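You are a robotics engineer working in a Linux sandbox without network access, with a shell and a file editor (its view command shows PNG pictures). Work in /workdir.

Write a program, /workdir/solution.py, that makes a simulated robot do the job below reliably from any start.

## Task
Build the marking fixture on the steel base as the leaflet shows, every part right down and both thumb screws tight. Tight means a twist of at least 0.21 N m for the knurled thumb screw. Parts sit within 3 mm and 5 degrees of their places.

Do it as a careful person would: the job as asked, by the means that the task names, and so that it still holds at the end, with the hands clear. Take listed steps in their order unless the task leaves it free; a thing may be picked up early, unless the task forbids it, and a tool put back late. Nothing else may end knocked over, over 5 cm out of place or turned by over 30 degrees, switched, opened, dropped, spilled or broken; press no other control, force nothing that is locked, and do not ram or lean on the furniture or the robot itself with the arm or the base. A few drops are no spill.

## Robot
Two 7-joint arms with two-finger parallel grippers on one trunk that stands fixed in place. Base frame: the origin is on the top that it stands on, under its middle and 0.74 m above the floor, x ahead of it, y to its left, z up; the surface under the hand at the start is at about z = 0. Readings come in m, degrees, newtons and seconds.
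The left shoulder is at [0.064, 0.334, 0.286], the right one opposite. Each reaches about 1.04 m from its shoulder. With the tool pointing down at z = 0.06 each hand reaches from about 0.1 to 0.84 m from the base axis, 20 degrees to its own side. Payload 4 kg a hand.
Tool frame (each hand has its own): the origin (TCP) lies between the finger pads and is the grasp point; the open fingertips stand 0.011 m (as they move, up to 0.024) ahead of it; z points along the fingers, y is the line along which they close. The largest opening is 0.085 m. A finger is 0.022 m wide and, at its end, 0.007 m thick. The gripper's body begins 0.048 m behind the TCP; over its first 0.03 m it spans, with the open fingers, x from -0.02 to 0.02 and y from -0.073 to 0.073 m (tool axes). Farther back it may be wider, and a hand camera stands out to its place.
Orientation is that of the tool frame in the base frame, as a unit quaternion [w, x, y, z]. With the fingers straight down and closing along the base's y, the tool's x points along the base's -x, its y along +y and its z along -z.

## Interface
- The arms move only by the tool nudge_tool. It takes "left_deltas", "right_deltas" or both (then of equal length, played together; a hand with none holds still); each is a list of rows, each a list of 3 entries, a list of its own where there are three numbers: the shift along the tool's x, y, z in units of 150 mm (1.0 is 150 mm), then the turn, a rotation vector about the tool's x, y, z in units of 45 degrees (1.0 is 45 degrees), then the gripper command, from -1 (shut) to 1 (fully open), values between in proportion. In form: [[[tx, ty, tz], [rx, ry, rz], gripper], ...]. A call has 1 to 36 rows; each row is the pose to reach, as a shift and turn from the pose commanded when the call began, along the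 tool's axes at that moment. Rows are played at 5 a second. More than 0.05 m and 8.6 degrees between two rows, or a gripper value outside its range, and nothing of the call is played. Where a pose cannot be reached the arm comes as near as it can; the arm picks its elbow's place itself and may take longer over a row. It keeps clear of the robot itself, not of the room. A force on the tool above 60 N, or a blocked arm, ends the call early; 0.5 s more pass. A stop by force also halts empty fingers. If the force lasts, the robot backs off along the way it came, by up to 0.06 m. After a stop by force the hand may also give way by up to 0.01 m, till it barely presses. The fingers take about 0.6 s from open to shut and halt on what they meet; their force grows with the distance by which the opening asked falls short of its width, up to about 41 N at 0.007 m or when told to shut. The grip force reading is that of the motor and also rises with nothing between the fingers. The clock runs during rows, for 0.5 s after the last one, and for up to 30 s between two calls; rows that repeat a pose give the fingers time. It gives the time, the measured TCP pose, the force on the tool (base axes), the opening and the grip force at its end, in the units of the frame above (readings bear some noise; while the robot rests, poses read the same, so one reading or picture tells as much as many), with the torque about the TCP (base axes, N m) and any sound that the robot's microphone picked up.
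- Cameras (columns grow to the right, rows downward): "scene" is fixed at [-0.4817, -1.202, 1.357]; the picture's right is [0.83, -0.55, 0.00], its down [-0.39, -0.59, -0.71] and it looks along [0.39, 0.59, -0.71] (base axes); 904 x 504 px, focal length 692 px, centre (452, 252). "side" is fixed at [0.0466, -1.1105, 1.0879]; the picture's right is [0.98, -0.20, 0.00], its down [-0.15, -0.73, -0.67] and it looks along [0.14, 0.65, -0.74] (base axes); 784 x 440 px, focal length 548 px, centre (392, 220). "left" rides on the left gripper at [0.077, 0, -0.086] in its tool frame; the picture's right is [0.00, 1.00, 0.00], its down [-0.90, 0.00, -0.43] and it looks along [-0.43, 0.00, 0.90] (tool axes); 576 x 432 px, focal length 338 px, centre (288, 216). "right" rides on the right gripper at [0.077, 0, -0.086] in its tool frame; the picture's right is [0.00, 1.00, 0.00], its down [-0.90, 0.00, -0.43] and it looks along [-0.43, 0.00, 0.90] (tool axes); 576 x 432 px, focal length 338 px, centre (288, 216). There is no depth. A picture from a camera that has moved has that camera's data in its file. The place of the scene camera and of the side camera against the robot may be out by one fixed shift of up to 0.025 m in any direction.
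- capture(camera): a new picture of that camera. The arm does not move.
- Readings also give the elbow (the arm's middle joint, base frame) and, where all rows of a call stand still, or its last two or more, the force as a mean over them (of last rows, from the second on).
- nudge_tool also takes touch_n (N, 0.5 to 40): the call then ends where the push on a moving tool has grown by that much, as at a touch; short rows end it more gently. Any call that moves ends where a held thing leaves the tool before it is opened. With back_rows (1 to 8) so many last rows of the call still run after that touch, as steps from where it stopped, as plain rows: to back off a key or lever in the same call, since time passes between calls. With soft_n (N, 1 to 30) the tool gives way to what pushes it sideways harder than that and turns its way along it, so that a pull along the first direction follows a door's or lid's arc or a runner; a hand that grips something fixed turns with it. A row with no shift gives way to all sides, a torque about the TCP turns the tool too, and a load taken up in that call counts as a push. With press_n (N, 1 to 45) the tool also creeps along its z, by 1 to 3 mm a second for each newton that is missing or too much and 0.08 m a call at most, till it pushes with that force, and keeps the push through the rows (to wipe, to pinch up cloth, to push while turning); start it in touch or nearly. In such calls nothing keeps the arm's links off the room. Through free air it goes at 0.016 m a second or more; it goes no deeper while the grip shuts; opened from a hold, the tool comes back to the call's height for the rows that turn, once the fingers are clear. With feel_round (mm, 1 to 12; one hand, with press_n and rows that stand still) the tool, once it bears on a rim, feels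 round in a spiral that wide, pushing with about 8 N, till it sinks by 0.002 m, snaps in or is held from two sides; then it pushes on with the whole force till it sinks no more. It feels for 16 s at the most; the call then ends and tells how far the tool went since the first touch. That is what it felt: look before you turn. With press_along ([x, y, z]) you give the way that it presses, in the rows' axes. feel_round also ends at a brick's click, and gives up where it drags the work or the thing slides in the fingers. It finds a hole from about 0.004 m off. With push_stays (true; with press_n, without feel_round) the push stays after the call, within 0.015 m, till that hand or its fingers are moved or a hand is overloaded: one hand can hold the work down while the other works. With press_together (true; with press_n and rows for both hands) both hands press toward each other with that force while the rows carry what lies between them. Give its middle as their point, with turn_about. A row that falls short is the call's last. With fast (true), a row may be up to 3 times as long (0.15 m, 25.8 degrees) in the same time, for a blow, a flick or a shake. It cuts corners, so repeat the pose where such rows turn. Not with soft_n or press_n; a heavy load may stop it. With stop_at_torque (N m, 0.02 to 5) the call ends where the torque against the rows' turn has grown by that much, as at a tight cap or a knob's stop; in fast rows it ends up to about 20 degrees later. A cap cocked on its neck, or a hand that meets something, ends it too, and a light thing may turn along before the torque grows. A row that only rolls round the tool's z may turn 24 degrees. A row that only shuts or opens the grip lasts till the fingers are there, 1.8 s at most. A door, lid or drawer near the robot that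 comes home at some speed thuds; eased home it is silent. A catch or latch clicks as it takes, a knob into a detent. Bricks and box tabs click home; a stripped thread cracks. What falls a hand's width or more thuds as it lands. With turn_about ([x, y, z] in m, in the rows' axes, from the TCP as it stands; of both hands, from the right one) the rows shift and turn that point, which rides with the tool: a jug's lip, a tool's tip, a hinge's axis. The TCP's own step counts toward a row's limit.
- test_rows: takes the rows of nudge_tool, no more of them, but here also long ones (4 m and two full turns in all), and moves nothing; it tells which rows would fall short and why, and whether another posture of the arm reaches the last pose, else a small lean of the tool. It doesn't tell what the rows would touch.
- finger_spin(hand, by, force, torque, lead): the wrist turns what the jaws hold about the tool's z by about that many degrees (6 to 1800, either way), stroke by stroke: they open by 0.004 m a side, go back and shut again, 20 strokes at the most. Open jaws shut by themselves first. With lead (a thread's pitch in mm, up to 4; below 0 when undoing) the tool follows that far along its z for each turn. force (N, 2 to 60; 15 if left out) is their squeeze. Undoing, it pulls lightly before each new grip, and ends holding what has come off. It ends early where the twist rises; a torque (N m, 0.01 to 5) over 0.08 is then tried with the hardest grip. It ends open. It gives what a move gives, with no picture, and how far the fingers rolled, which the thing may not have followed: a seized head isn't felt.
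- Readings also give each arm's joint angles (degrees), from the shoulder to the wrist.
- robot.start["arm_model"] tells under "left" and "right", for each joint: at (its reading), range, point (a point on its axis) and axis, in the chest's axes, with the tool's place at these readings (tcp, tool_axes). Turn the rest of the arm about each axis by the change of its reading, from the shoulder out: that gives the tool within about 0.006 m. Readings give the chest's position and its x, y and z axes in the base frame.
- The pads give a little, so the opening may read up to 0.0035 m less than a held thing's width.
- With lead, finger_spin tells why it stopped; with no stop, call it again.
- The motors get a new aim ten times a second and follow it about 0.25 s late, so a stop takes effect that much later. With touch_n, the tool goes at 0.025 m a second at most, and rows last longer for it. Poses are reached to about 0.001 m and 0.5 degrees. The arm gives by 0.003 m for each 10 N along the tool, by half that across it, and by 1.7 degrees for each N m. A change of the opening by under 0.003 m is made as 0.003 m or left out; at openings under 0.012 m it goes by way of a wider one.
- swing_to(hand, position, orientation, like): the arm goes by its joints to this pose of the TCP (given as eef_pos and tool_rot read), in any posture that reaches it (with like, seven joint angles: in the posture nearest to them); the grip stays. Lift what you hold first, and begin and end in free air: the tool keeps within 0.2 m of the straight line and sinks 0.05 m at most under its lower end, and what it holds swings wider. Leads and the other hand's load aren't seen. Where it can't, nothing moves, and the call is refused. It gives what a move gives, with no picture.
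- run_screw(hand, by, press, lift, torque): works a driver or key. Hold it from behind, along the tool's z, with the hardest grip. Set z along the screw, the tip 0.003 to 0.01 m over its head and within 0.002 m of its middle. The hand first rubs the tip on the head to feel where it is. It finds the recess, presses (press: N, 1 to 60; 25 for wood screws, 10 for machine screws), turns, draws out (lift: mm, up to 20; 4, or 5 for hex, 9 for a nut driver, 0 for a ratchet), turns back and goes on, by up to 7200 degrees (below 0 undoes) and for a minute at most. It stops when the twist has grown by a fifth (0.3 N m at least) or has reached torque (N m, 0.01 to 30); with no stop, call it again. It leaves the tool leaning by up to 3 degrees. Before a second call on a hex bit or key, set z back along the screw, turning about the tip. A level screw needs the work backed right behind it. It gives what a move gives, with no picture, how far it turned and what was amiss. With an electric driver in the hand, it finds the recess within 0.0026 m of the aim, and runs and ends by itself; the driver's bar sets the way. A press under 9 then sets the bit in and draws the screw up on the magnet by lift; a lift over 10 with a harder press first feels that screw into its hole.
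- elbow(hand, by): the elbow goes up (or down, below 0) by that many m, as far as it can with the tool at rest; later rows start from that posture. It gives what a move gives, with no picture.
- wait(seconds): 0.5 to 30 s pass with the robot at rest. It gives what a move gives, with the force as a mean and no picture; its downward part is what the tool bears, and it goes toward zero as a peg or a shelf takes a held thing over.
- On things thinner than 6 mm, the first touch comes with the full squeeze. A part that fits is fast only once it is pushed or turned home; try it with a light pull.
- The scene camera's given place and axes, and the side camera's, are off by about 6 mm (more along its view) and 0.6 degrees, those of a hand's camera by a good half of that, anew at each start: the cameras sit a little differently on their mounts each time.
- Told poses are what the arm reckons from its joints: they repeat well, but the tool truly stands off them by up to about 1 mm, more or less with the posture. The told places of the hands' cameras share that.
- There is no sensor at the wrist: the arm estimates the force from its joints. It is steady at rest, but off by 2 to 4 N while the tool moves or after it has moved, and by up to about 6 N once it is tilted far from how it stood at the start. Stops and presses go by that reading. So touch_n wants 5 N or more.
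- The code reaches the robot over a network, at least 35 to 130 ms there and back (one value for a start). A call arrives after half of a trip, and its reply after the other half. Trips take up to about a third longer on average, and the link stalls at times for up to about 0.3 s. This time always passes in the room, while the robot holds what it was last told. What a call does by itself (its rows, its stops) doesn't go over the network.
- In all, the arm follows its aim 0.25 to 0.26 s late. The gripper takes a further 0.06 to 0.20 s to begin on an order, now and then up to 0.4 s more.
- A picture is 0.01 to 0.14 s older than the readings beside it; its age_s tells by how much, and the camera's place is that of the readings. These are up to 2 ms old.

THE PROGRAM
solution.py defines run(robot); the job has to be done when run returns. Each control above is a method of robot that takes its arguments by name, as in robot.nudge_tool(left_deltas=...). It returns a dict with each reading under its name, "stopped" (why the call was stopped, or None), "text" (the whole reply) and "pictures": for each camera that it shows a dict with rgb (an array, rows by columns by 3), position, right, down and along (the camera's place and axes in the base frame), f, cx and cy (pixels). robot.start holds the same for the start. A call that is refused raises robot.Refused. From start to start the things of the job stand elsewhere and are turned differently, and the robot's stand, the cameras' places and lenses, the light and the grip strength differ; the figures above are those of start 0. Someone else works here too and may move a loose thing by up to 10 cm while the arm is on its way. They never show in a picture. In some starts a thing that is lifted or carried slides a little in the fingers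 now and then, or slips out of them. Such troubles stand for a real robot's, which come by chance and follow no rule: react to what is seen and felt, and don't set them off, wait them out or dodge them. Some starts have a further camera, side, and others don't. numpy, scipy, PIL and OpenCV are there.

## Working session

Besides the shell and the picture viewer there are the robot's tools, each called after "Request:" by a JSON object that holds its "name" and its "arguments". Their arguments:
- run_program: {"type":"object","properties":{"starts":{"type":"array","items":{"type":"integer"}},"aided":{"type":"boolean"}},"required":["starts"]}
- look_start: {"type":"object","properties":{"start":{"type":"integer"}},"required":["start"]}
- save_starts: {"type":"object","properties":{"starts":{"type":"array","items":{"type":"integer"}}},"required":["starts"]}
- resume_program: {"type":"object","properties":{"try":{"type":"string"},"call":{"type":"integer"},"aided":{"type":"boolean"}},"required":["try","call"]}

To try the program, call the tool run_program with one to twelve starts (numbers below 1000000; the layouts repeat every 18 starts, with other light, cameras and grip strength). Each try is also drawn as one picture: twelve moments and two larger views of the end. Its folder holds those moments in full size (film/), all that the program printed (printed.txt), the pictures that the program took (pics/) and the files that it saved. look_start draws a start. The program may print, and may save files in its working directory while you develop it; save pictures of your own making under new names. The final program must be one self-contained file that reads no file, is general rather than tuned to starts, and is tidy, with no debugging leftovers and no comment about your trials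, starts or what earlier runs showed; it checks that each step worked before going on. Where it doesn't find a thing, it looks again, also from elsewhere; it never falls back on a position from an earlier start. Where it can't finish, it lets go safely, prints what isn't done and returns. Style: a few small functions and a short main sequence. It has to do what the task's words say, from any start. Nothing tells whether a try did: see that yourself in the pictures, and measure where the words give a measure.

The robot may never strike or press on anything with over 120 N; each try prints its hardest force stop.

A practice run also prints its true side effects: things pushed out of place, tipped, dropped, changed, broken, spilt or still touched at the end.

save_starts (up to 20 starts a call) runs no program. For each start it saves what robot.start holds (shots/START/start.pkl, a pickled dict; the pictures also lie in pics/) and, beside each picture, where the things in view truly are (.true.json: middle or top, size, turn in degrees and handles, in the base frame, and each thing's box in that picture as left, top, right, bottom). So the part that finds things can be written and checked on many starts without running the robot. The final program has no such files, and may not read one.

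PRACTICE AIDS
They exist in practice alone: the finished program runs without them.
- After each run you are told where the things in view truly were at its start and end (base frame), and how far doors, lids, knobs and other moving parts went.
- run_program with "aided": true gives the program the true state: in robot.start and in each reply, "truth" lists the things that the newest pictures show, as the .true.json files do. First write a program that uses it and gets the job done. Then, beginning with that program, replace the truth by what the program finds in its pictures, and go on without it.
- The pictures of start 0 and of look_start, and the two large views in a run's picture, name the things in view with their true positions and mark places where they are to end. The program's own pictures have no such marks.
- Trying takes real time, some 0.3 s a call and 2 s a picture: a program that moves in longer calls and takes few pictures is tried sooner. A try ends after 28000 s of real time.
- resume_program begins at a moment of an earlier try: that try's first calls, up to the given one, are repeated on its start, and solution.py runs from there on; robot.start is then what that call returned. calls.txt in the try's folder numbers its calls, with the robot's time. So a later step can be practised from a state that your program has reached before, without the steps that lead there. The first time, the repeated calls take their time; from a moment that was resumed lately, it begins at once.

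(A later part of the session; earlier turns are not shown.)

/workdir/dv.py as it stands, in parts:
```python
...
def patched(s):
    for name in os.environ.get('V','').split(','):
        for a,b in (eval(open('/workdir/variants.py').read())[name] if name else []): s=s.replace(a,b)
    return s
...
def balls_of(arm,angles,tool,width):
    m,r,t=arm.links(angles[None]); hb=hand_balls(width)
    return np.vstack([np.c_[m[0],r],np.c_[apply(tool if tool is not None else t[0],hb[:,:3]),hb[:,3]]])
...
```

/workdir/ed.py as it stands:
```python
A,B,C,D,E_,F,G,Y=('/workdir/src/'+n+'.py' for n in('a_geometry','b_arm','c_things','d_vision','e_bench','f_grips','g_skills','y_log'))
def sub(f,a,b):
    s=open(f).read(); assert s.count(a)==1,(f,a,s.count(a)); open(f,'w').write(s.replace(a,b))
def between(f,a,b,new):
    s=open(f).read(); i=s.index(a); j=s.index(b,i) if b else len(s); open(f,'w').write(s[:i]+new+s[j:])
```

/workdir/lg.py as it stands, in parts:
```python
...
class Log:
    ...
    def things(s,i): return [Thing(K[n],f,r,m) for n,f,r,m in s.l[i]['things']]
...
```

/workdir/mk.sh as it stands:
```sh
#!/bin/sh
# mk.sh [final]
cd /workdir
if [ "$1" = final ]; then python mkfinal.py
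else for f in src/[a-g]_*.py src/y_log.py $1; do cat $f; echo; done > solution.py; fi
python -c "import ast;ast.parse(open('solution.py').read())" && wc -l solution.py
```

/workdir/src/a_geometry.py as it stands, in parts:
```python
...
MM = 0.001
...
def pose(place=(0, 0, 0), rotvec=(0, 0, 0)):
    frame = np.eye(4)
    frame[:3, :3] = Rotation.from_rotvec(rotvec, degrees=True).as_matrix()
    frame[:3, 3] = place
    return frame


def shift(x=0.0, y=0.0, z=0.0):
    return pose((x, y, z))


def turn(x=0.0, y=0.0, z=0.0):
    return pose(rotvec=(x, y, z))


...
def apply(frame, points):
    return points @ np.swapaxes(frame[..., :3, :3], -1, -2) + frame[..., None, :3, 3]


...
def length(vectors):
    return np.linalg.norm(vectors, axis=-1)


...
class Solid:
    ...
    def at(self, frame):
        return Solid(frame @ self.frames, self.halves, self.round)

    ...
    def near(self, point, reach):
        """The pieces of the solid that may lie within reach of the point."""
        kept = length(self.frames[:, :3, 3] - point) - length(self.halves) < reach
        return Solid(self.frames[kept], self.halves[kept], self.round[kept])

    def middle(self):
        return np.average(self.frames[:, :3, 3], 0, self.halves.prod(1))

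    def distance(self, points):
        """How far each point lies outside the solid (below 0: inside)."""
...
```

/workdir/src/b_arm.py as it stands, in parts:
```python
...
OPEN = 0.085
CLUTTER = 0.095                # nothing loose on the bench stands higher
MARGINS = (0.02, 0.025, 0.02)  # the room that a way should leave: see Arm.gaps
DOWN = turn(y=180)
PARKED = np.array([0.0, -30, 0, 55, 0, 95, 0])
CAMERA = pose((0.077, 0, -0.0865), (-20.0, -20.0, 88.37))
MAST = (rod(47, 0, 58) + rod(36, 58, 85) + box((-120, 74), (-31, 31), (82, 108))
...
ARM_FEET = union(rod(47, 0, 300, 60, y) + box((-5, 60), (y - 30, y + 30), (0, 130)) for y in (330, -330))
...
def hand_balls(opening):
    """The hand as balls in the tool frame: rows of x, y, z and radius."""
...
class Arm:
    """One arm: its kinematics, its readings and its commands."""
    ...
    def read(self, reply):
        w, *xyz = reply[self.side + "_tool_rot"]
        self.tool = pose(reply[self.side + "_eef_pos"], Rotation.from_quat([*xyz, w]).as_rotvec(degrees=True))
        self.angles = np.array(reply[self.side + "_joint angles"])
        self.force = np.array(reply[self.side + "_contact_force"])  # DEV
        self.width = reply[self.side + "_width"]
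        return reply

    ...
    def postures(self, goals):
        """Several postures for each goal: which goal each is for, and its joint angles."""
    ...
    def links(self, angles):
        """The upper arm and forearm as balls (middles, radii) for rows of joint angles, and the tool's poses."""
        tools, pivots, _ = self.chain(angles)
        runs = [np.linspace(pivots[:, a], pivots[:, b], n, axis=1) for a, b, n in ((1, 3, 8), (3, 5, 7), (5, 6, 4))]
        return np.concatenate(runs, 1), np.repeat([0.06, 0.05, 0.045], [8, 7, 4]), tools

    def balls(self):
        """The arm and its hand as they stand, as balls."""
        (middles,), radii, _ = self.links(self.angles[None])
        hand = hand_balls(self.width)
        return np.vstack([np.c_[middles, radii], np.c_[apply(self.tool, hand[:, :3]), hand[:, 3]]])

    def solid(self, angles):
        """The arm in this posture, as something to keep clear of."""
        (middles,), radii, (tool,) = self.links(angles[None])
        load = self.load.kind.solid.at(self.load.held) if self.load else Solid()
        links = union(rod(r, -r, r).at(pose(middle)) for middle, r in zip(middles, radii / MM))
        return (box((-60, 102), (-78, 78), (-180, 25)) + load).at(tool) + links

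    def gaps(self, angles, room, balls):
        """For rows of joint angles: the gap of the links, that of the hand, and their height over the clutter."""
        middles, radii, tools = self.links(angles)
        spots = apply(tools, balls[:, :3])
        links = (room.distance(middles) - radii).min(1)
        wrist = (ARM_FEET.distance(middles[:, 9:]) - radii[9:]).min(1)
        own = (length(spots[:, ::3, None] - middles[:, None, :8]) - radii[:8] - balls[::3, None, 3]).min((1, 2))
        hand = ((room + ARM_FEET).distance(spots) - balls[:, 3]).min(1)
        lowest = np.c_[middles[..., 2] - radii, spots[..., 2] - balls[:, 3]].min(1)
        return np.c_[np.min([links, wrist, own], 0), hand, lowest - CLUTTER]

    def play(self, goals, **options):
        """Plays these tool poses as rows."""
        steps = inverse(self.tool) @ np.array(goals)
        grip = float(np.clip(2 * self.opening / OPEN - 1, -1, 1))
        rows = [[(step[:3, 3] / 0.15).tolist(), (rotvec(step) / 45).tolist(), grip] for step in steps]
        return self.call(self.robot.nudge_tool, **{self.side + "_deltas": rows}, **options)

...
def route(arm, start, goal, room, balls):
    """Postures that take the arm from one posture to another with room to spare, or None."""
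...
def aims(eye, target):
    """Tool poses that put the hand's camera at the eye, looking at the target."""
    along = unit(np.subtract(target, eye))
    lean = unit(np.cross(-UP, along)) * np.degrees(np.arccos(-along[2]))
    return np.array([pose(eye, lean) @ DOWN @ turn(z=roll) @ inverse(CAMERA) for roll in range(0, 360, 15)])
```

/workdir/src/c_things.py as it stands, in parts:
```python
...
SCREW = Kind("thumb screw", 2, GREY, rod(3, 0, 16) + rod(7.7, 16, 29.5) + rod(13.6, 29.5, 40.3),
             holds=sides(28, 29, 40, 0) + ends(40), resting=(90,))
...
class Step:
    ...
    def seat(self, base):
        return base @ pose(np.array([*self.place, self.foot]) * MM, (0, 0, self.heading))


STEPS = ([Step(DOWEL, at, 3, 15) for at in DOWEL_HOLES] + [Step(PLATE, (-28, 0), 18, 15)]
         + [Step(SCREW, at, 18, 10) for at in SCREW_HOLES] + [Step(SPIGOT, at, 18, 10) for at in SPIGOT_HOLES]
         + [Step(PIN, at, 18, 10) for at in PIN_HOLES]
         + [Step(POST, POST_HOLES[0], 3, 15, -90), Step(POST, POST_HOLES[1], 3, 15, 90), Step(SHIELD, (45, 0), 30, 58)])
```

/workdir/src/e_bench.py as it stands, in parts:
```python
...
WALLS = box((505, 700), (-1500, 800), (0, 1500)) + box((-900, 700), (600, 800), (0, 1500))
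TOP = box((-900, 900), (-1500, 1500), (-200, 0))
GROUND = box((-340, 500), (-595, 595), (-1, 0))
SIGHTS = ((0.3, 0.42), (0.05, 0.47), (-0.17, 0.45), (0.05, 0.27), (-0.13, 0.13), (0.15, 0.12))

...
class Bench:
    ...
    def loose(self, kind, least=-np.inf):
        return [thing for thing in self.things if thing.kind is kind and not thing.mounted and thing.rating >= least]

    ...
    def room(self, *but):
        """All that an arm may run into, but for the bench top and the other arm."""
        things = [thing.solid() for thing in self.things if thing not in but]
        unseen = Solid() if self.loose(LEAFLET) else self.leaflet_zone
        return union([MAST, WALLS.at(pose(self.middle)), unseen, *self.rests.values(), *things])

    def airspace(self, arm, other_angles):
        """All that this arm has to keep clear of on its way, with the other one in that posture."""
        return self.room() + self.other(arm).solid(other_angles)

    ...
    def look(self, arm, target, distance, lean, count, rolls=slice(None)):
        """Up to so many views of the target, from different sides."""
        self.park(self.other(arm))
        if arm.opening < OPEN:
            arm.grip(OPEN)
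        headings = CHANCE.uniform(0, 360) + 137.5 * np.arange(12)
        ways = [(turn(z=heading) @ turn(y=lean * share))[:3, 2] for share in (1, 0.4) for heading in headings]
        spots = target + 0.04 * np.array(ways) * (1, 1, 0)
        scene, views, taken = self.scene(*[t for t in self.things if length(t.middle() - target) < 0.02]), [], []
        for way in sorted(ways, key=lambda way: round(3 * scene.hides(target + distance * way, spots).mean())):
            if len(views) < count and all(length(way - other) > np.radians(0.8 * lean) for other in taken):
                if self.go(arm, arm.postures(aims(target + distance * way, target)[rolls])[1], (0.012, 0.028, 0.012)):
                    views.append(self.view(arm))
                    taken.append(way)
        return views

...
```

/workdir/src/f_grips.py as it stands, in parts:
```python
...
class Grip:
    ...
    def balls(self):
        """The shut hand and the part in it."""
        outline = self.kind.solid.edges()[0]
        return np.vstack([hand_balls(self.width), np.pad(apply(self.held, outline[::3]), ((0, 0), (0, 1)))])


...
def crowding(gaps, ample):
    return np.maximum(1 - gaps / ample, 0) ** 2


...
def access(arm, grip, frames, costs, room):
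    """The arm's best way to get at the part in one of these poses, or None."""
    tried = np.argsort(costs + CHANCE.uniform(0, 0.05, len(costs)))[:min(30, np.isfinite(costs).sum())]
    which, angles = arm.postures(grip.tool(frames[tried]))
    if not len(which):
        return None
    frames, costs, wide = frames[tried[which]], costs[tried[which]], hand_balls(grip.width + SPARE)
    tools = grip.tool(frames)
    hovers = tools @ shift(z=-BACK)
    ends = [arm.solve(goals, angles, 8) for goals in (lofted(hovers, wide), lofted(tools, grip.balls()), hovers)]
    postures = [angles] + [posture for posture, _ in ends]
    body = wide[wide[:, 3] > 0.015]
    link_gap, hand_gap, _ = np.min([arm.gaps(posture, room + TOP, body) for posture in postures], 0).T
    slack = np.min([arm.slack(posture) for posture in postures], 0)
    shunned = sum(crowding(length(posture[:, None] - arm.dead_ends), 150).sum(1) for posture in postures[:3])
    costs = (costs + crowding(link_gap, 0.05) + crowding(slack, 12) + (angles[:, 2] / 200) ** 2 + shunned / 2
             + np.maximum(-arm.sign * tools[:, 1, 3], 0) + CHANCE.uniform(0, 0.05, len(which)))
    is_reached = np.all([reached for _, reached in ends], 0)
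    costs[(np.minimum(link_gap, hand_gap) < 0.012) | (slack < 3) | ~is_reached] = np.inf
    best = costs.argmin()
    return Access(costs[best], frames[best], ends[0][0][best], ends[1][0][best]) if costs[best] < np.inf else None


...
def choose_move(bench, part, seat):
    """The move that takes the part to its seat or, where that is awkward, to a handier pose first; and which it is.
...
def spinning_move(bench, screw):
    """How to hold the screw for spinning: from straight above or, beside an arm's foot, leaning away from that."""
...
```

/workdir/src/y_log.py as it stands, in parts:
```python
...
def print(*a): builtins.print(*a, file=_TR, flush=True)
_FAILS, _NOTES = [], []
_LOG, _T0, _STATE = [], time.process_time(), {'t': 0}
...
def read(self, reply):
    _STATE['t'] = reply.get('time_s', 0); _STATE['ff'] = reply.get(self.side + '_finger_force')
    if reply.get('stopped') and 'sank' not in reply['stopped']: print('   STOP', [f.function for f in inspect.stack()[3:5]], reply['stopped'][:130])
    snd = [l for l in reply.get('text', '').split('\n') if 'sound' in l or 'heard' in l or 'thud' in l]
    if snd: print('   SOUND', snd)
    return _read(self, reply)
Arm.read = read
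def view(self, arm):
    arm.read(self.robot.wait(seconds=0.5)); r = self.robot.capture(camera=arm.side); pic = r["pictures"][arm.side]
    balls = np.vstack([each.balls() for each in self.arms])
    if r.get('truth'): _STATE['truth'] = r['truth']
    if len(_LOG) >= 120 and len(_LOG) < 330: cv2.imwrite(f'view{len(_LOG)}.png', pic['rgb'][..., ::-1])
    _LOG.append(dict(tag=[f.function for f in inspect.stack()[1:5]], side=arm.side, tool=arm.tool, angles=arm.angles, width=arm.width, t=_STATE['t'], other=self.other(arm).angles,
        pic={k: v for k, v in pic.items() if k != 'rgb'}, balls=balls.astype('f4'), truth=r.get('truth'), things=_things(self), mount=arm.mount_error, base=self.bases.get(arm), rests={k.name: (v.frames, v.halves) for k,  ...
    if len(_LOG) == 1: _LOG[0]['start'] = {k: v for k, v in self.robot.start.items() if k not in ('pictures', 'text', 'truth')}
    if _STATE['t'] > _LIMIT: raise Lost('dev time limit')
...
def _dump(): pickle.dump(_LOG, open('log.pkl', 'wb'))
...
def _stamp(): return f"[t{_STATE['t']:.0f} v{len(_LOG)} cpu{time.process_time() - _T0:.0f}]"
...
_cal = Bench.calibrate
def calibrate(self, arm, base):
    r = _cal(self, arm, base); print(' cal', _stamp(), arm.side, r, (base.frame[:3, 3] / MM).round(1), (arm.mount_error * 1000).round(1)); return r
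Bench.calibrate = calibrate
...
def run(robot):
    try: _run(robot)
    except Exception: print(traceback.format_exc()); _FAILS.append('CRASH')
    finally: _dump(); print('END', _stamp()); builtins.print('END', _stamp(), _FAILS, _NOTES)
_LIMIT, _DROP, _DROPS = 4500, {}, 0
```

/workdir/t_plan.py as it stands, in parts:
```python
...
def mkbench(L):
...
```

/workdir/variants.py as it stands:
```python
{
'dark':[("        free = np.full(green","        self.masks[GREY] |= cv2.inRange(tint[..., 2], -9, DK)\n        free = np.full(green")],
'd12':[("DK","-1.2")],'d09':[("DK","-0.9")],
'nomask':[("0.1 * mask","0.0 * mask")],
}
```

```bash
cd /workdir && python - <<'EOF'
from ed import *
sub(B, 'MARGINS = (0.02, 0.025, 0.02)  # the room that a way should leave: see Arm.gaps\n', 'MARGINS = (0.02, 0.02, 0.025, 0.02)  # the room that a way should leave: see Arm.gaps\n')
sub(B, 'CLUTTER = 0.095                # nothing', 'CLUTTER = 0.095                      # nothing')
sub(B, 'CAMERA = pose(', 'LINK_RADII = MM * np.array(6 * [60] + [66, 72] + [72, 64, 56, 50, 50, 50, 56] + [56, 50, 45, 45])\nCAMERA = pose(')
sub(B, '''        """The upper arm and forearm as balls (middles, radii) for rows of joint angles, and the tool's poses."""''',
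 '''        """For rows of joint angles: the middles of balls from the shoulder to the wrist, and the tool's poses."""''')
sub(B, 'return np.concatenate(runs, 1), np.repeat([0.06, 0.05, 0.045], [8, 7, 4]), tools', 'return np.concatenate(runs, 1), tools')
sub(B, '''        (middles,), radii, _ = self.links(self.angles[None])
        hand = hand_balls(self.width)
        return np.vstack([np.c_[middles, radii], ''', '''        (middles,), _ = self.links(self.angles[None])
        hand = hand_balls(self.width)
        return np.vstack([np.c_[middles, LINK_RADII], ''')
sub(B, '(middles,), radii, (tool,) = self.links(angles[None])', '(middles,), (tool,) = self.links(angles[None])')
sub(B, 'zip(middles, radii / MM))', 'zip(middles, LINK_RADII / MM))')
between(B, '    def gaps(self', '    def play(self', '''    def gaps(self, angles, room, balls):
        """For rows of joint angles: the gaps of upper arm, forearm and hand, and their height over the clutter."""
        middles, tools = self.links(angles)
        spots = apply(tools, balls[:, :3])
        links = room.distance(middles) - LINK_RADII
        wrist = (ARM_FEET.distance(middles[:, 9:]) - LINK_RADII[9:]).min(1)
        own = (length(spots[:, ::3, None] - middles[:, None, :8]) - LINK_RADII[:8] - balls[::3, None, 3]).min((1, 2))
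        hand = ((room + ARM_FEET).distance(spots) - balls[:, 3]).min(1)
        lowest = np.c_[middles[..., 2] - LINK_RADII, spots[..., 2] - balls[:, 3]].min(1)
        return np.c_[links[:, :9].min(1), np.c_[links[:, 9:], wrist, own].min(1), hand, lowest - CLUTTER]

''')
sub(E_, '(0.012, 0.028, 0.012)):', 'VIEW_GAPS):')
sub(E_, 'SIGHTS = (', 'VIEW_GAPS = (0.012, 0.012, 0.028, 0.012)  # the least room that the arm needs for a look: see Arm.gaps\nSIGHTS = (')
sub(F, '''    link_gap, hand_gap, _ = np.min([arm.gaps(posture, room + TOP, body) for posture in postures], 0).T
''', '''    gaps = np.min([arm.gaps(posture, room + TOP, body) for posture in postures], 0)
''')
sub(F, 'crowding(link_gap, 0.05)', 'crowding(gaps[:, :2].min(1), 0.05)')
sub(F, '(np.minimum(link_gap, hand_gap) < 0.012)', '(gaps[:, :3].min(1) < 0.012)')
s=open('dv.py').read().replace("m,r,t=arm.links(angles[None]); hb","m,t=arm.links(angles[None]); r=LINK_RADII; hb"); open('dv.py','w').write(s)
v=eval(open('variants.py').read())
v['slim']=[('6 * [60] + [66, 72] + [72, 64, 56, 50, 50, 50, 56] + [56, 50, 45, 45]','8*[60]+7*[50]+4*[45]')]
open('variants.py','w').write(repr(v))
EOF
cat > t_plan2.py <<'EOF'
from t_plan import *
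for L in map(int,sys.argv[1:]):
    b,base=mkbench(L)
    for n,step in enumerate(STEPS):
        part=b.loose(step.kind)[0]; seat=step.seat(base.frame); cs=[]
        for k in range(3):
            p,ok=choose_move(b,part,seat)
            cs.append(f"{p.cost:.2f}{p.arm.side[0] if p.arm else '-'}")
            if ok or not p.arm: break
            part.frame=p.place.frame
        part.frame=seat; part.mounted=True
        if step.kind is SCREW:
            try: m=spinning_move(b,part); cs.append(f"spin{m.cost:.2f}{m.arm.side[0]}")
            except Trouble as e: cs.append('NOSPIN')
            part.frame=seat@shift(z=-0.006)
        print(f"L{L}.{n}",step.kind.name.split()[-1],','.join(cs),flush=True)
EOF
grep -n "link_gap\|hand_gap\|radii" src/[a-g]_*.py
(OMP_NUM_THREADS=1 V=slim python t_plan2.py $(seq 0 17) > /tmp/q_slim.txt 2>&1 & OMP_NUM_THREADS=1 python t_plan2.py $(seq 0 17) > /tmp/q_new.txt 2>&1; wait)
```

```text
Still running in the background as job /tmp/bash_jobs.1000/fcb62df26d14 (pid 14290).
```

```bash
cd /workdir && cat > cmpq.py <<'EOF'
import re,sys
def rd(f): return {l.split()[0]:l.split()[1:] for l in open(f) if l.startswith('L')}
a,b=rd('/tmp/q_slim.txt'),rd('/tmp/q_new.txt'); print(len(a),len(b))
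tot=lambda s:max(float(x) for x in re.findall(r'inf|\d+\.\d+',s))
import numpy as np
d=[]
for k in a:
    x,y=tot(a[k][1]),tot(b[k][1])
    if np.isfinite(x+y): d.append(y-x)
    if abs(x-y)>0.3 or a[k][1].count(',')!=b[k][1].count(',') or not np.isfinite(x+y) or 'NOSPIN' in a[k][1]+b[k][1]: print(k,a[k],b[k][1])
print(np.mean(d))
EOF
python cmpq.py; grep -v "^L\|fix" /tmp/q_new.txt | head; grep spin /tmp/q_new.txt | awk '{print $1,$3}' | tr '\n' ' '
```

```text
252 252
L6.0 ['dowel', 'inf-'] inf-
L9.0 ['dowel', 'inf-'] inf-
L10.6 ['spigot', 'inf-'] inf-
L16.4 ['screw', '2.09r,spin0.14l'] 0.79r,1.65r,spin0.14l
L17.4 ['screw', 'inf-,spin0.00r'] inf-,spin0.00r
0.0014919354838709633
L0.3 0.75r,1.66r,spin0.00r L0.4 1.38r,spin4.45l L1.3 1.78r,spin0.19r L1.4 2.35r,spin0.00r L2.3 1.66r,spin0.00l L2.4 1.54r,spin0.19l L3.3 2.09r,spin0.02l L3.4 0.85r,spin0.04r L4.3 2.03r,spin0.00l L4.4 1.79r,spin0.19l L5.3 1.95r,spin0.02l L5.4 1.62r,spin0.04r L6.3 1.21r,1.67l,spin0.00l L6.4 1.61r,spin0.19l L7.3 1.73r,spin0.00r L7.4 2.08r,spin0.29l L8.3 1.80r,spin0.18r L8.4 2.16r,1.67r,spin0.00r L9.3 1.85r,spin0.01l L9.4 0.90r,spin0.19l L10.3 1.74r,spin0.00l L10.4 1.69r,spin0.19l L11.3 1.72r,spin0.01l L11.4 0.78r,1.65r,spin0.25l L12.3 1.72r,spin0.01l L12.4 1.74r,spin0.19l L13.3 1.90r,spin0.24r L13.4 1.15r,spin0.00r L14.3 1.89r,spin0.19r L14.4 1.35r,spin0.00r L15.3 1.03r,spin0.23r L15.4 1.63r,spin0.00r L16.3 2.21r,1.72l,spin0.13r L16.4 0.79r,1.65r,spin0.14l L17.3 1.32r,spin0.19r L17.4 inf-,spin0.00r 
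```

```bash
cd /workdir && cat > t_route.py <<'EOF'
from t_plan import *
rng=np.random.default_rng(1)
for L in map(int,sys.argv[1:]):
    b,base=mkbench(L)
    if b.middle[1]>-0.1: continue
    walls=WALLS.at(pose(b.middle))
    for arm in b.arms:
        room=b.airspace(arm,PARKED); balls=hand_balls(OPEN); P=[]; tried=0
        while len(P)<30:
            t=b.things[rng.integers(len(b.things))].middle(); way=(turn(z=rng.uniform(0,360))@turn(y=28))[:3,2]
            q=arm.postures(aims(t+0.24*way,t))[1]; tried+=1
            if not len(q): continue
            g=arm.gaps(q,room,balls); q=q[(g>VIEW_GAPS).all(1)]
            if len(q): P.append(q[np.argmin(2*abs(q[:,2])+length(q-(P[-1] if P else PARKED)))])
        fails=[0,0]; near=[]; t0=time.time()
        for i,q in enumerate(P):
            for k,goal in enumerate((PARKED,P[i-1])):
                path=route(arm,q,goal,room,balls)
                if path is None: fails[k]+=1; continue
                pts=np.vstack([np.linspace(a,c,60) for a,c in zip([q,*path],path)])
                near.append(walls.distance(arm.links(pts)[0][:,7]).min())
        print(L,b.middle.round(2),arm.side,'tried',tried,'fails park/other',fails,'elbow-wall mm',(np.sort(near)[:4]*1000).round(),f'{time.time()-t0:.0f}s',flush=True)
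EOF
(OMP_NUM_THREADS=1 V=slim python t_route.py $(seq 0 17) > /tmp/r_slim.txt 2>&1 & OMP_NUM_THREADS=1 python t_route.py $(seq 0 17) > /tmp/r_new.txt 2>&1; wait); grep -v fix /tmp/r_slim.txt; echo; grep -v fix /tmp/r_new.txt
```

```text
0 [ 0.19 -0.16  0.  ] left tried 49 fails park/other [0, 0] elbow-wall mm [82. 83. 83. 83.] 14s
0 [ 0.19 -0.16  0.  ] right tried 34 fails park/other [0, 0] elbow-wall mm [348. 348. 348. 361.] 6s
7 [ 0.29 -0.16  0.  ] left tried 51 fails park/other [0, 0] elbow-wall mm [80. 80. 82. 83.] 6s
7 [ 0.29 -0.16  0.  ] right tried 31 fails park/other [0, 0] elbow-wall mm [449. 449. 449. 462.] 6s
11 [ 0.24 -0.11  0.  ] left tried 48 fails park/other [0, 0] elbow-wall mm [ 87.  97.  99. 122.] 7s
11 [ 0.24 -0.11  0.  ] right tried 39 fails park/other [1, 0] elbow-wall mm [444. 444. 444. 457.] 9s

0 [ 0.19 -0.16  0.  ] left tried 49 fails park/other [0, 1] elbow-wall mm [93. 94. 94. 94.] 15s
0 [ 0.19 -0.16  0.  ] right tried 34 fails park/other [0, 0] elbow-wall mm [348. 348. 348. 361.] 6s
7 [ 0.29 -0.16  0.  ] left tried 51 fails park/other [0, 0] elbow-wall mm [92. 93. 93. 94.] 7s
7 [ 0.29 -0.16  0.  ] right tried 31 fails park/other [0, 0] elbow-wall mm [449. 449. 449. 462.] 7s
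11 [ 0.24 -0.11  0.  ] left tried 48 fails park/other [0, 0] elbow-wall mm [ 97.  98.  99. 122.] 7s
11 [ 0.24 -0.11  0.  ] right tried 39 fails park/other [1, 0] elbow-wall mm [444. 444. 444. 457.] 9s
```

```bash
cd /workdir && python - <<'EOF'
from ed import *
sub(Y, "    if snd: print('   SOUND', snd)\n", """    if snd: print('   SOUND', snd)
    lean = [l for l in reply.get('text', '').split('\\n') if not l.startswith(('left_', 'right_', 'chest', 'time_s', 'stopped', 'stops so far')) and l.strip() and l not in snd]
    for l in lean:
        if 'lean' in l or 'touch' in l or 'bump' in l or 'struck' in l:
            print('   LEAN', l[:150], [f.function for f in inspect.stack()[2:7]], reply[self.side + '_joint angles']); _NOTES.append('LEAN ' + l[:60])
        _STATE.setdefault('lines', collections.Counter())[''.join(c for c in l if not c.isdigit())[:70]] += 1
    if self.side == 'left' and 'wall' in _STATE and 'left_elbow' in reply:
        d = _STATE['wall'] - reply['left_elbow'][1]; _STATE['near'] = min(_STATE.get('near', 1), d)
        if d < 0.084: print('   NEARWALL', round(d * 1000), [f.function for f in inspect.stack()[2:7]])
""")
sub(Y, "    r = _cal(self, arm, base); print(", "    r = _cal(self, arm, base); _STATE['wall'] = self.middle[1] + 0.6; print(")
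sub(Y, "finally: _dump(); print('END', _stamp()); builtins.print('END', _stamp(), _FAILS, _NOTES)", "finally: _dump(); print('LINES', _STATE.get('lines')); print('END', _stamp()); builtins.print('END', _stamp(), _FAILS, _NOTES, 'near', round(_STATE.get('near', 1) * 1000))")
EOF
./mk.sh; python -c "
print([(s, s%18) for s in range(137,240) if s%18 in (0,7,11)])"
```

```text
1797 solution.py
[(137, 11), (144, 0), (151, 7), (155, 11), (162, 0), (169, 7), (173, 11), (180, 0), (187, 7), (191, 11), (198, 0), (205, 7), (209, 11), (216, 0), (223, 7), (227, 11), (234, 0)]
```

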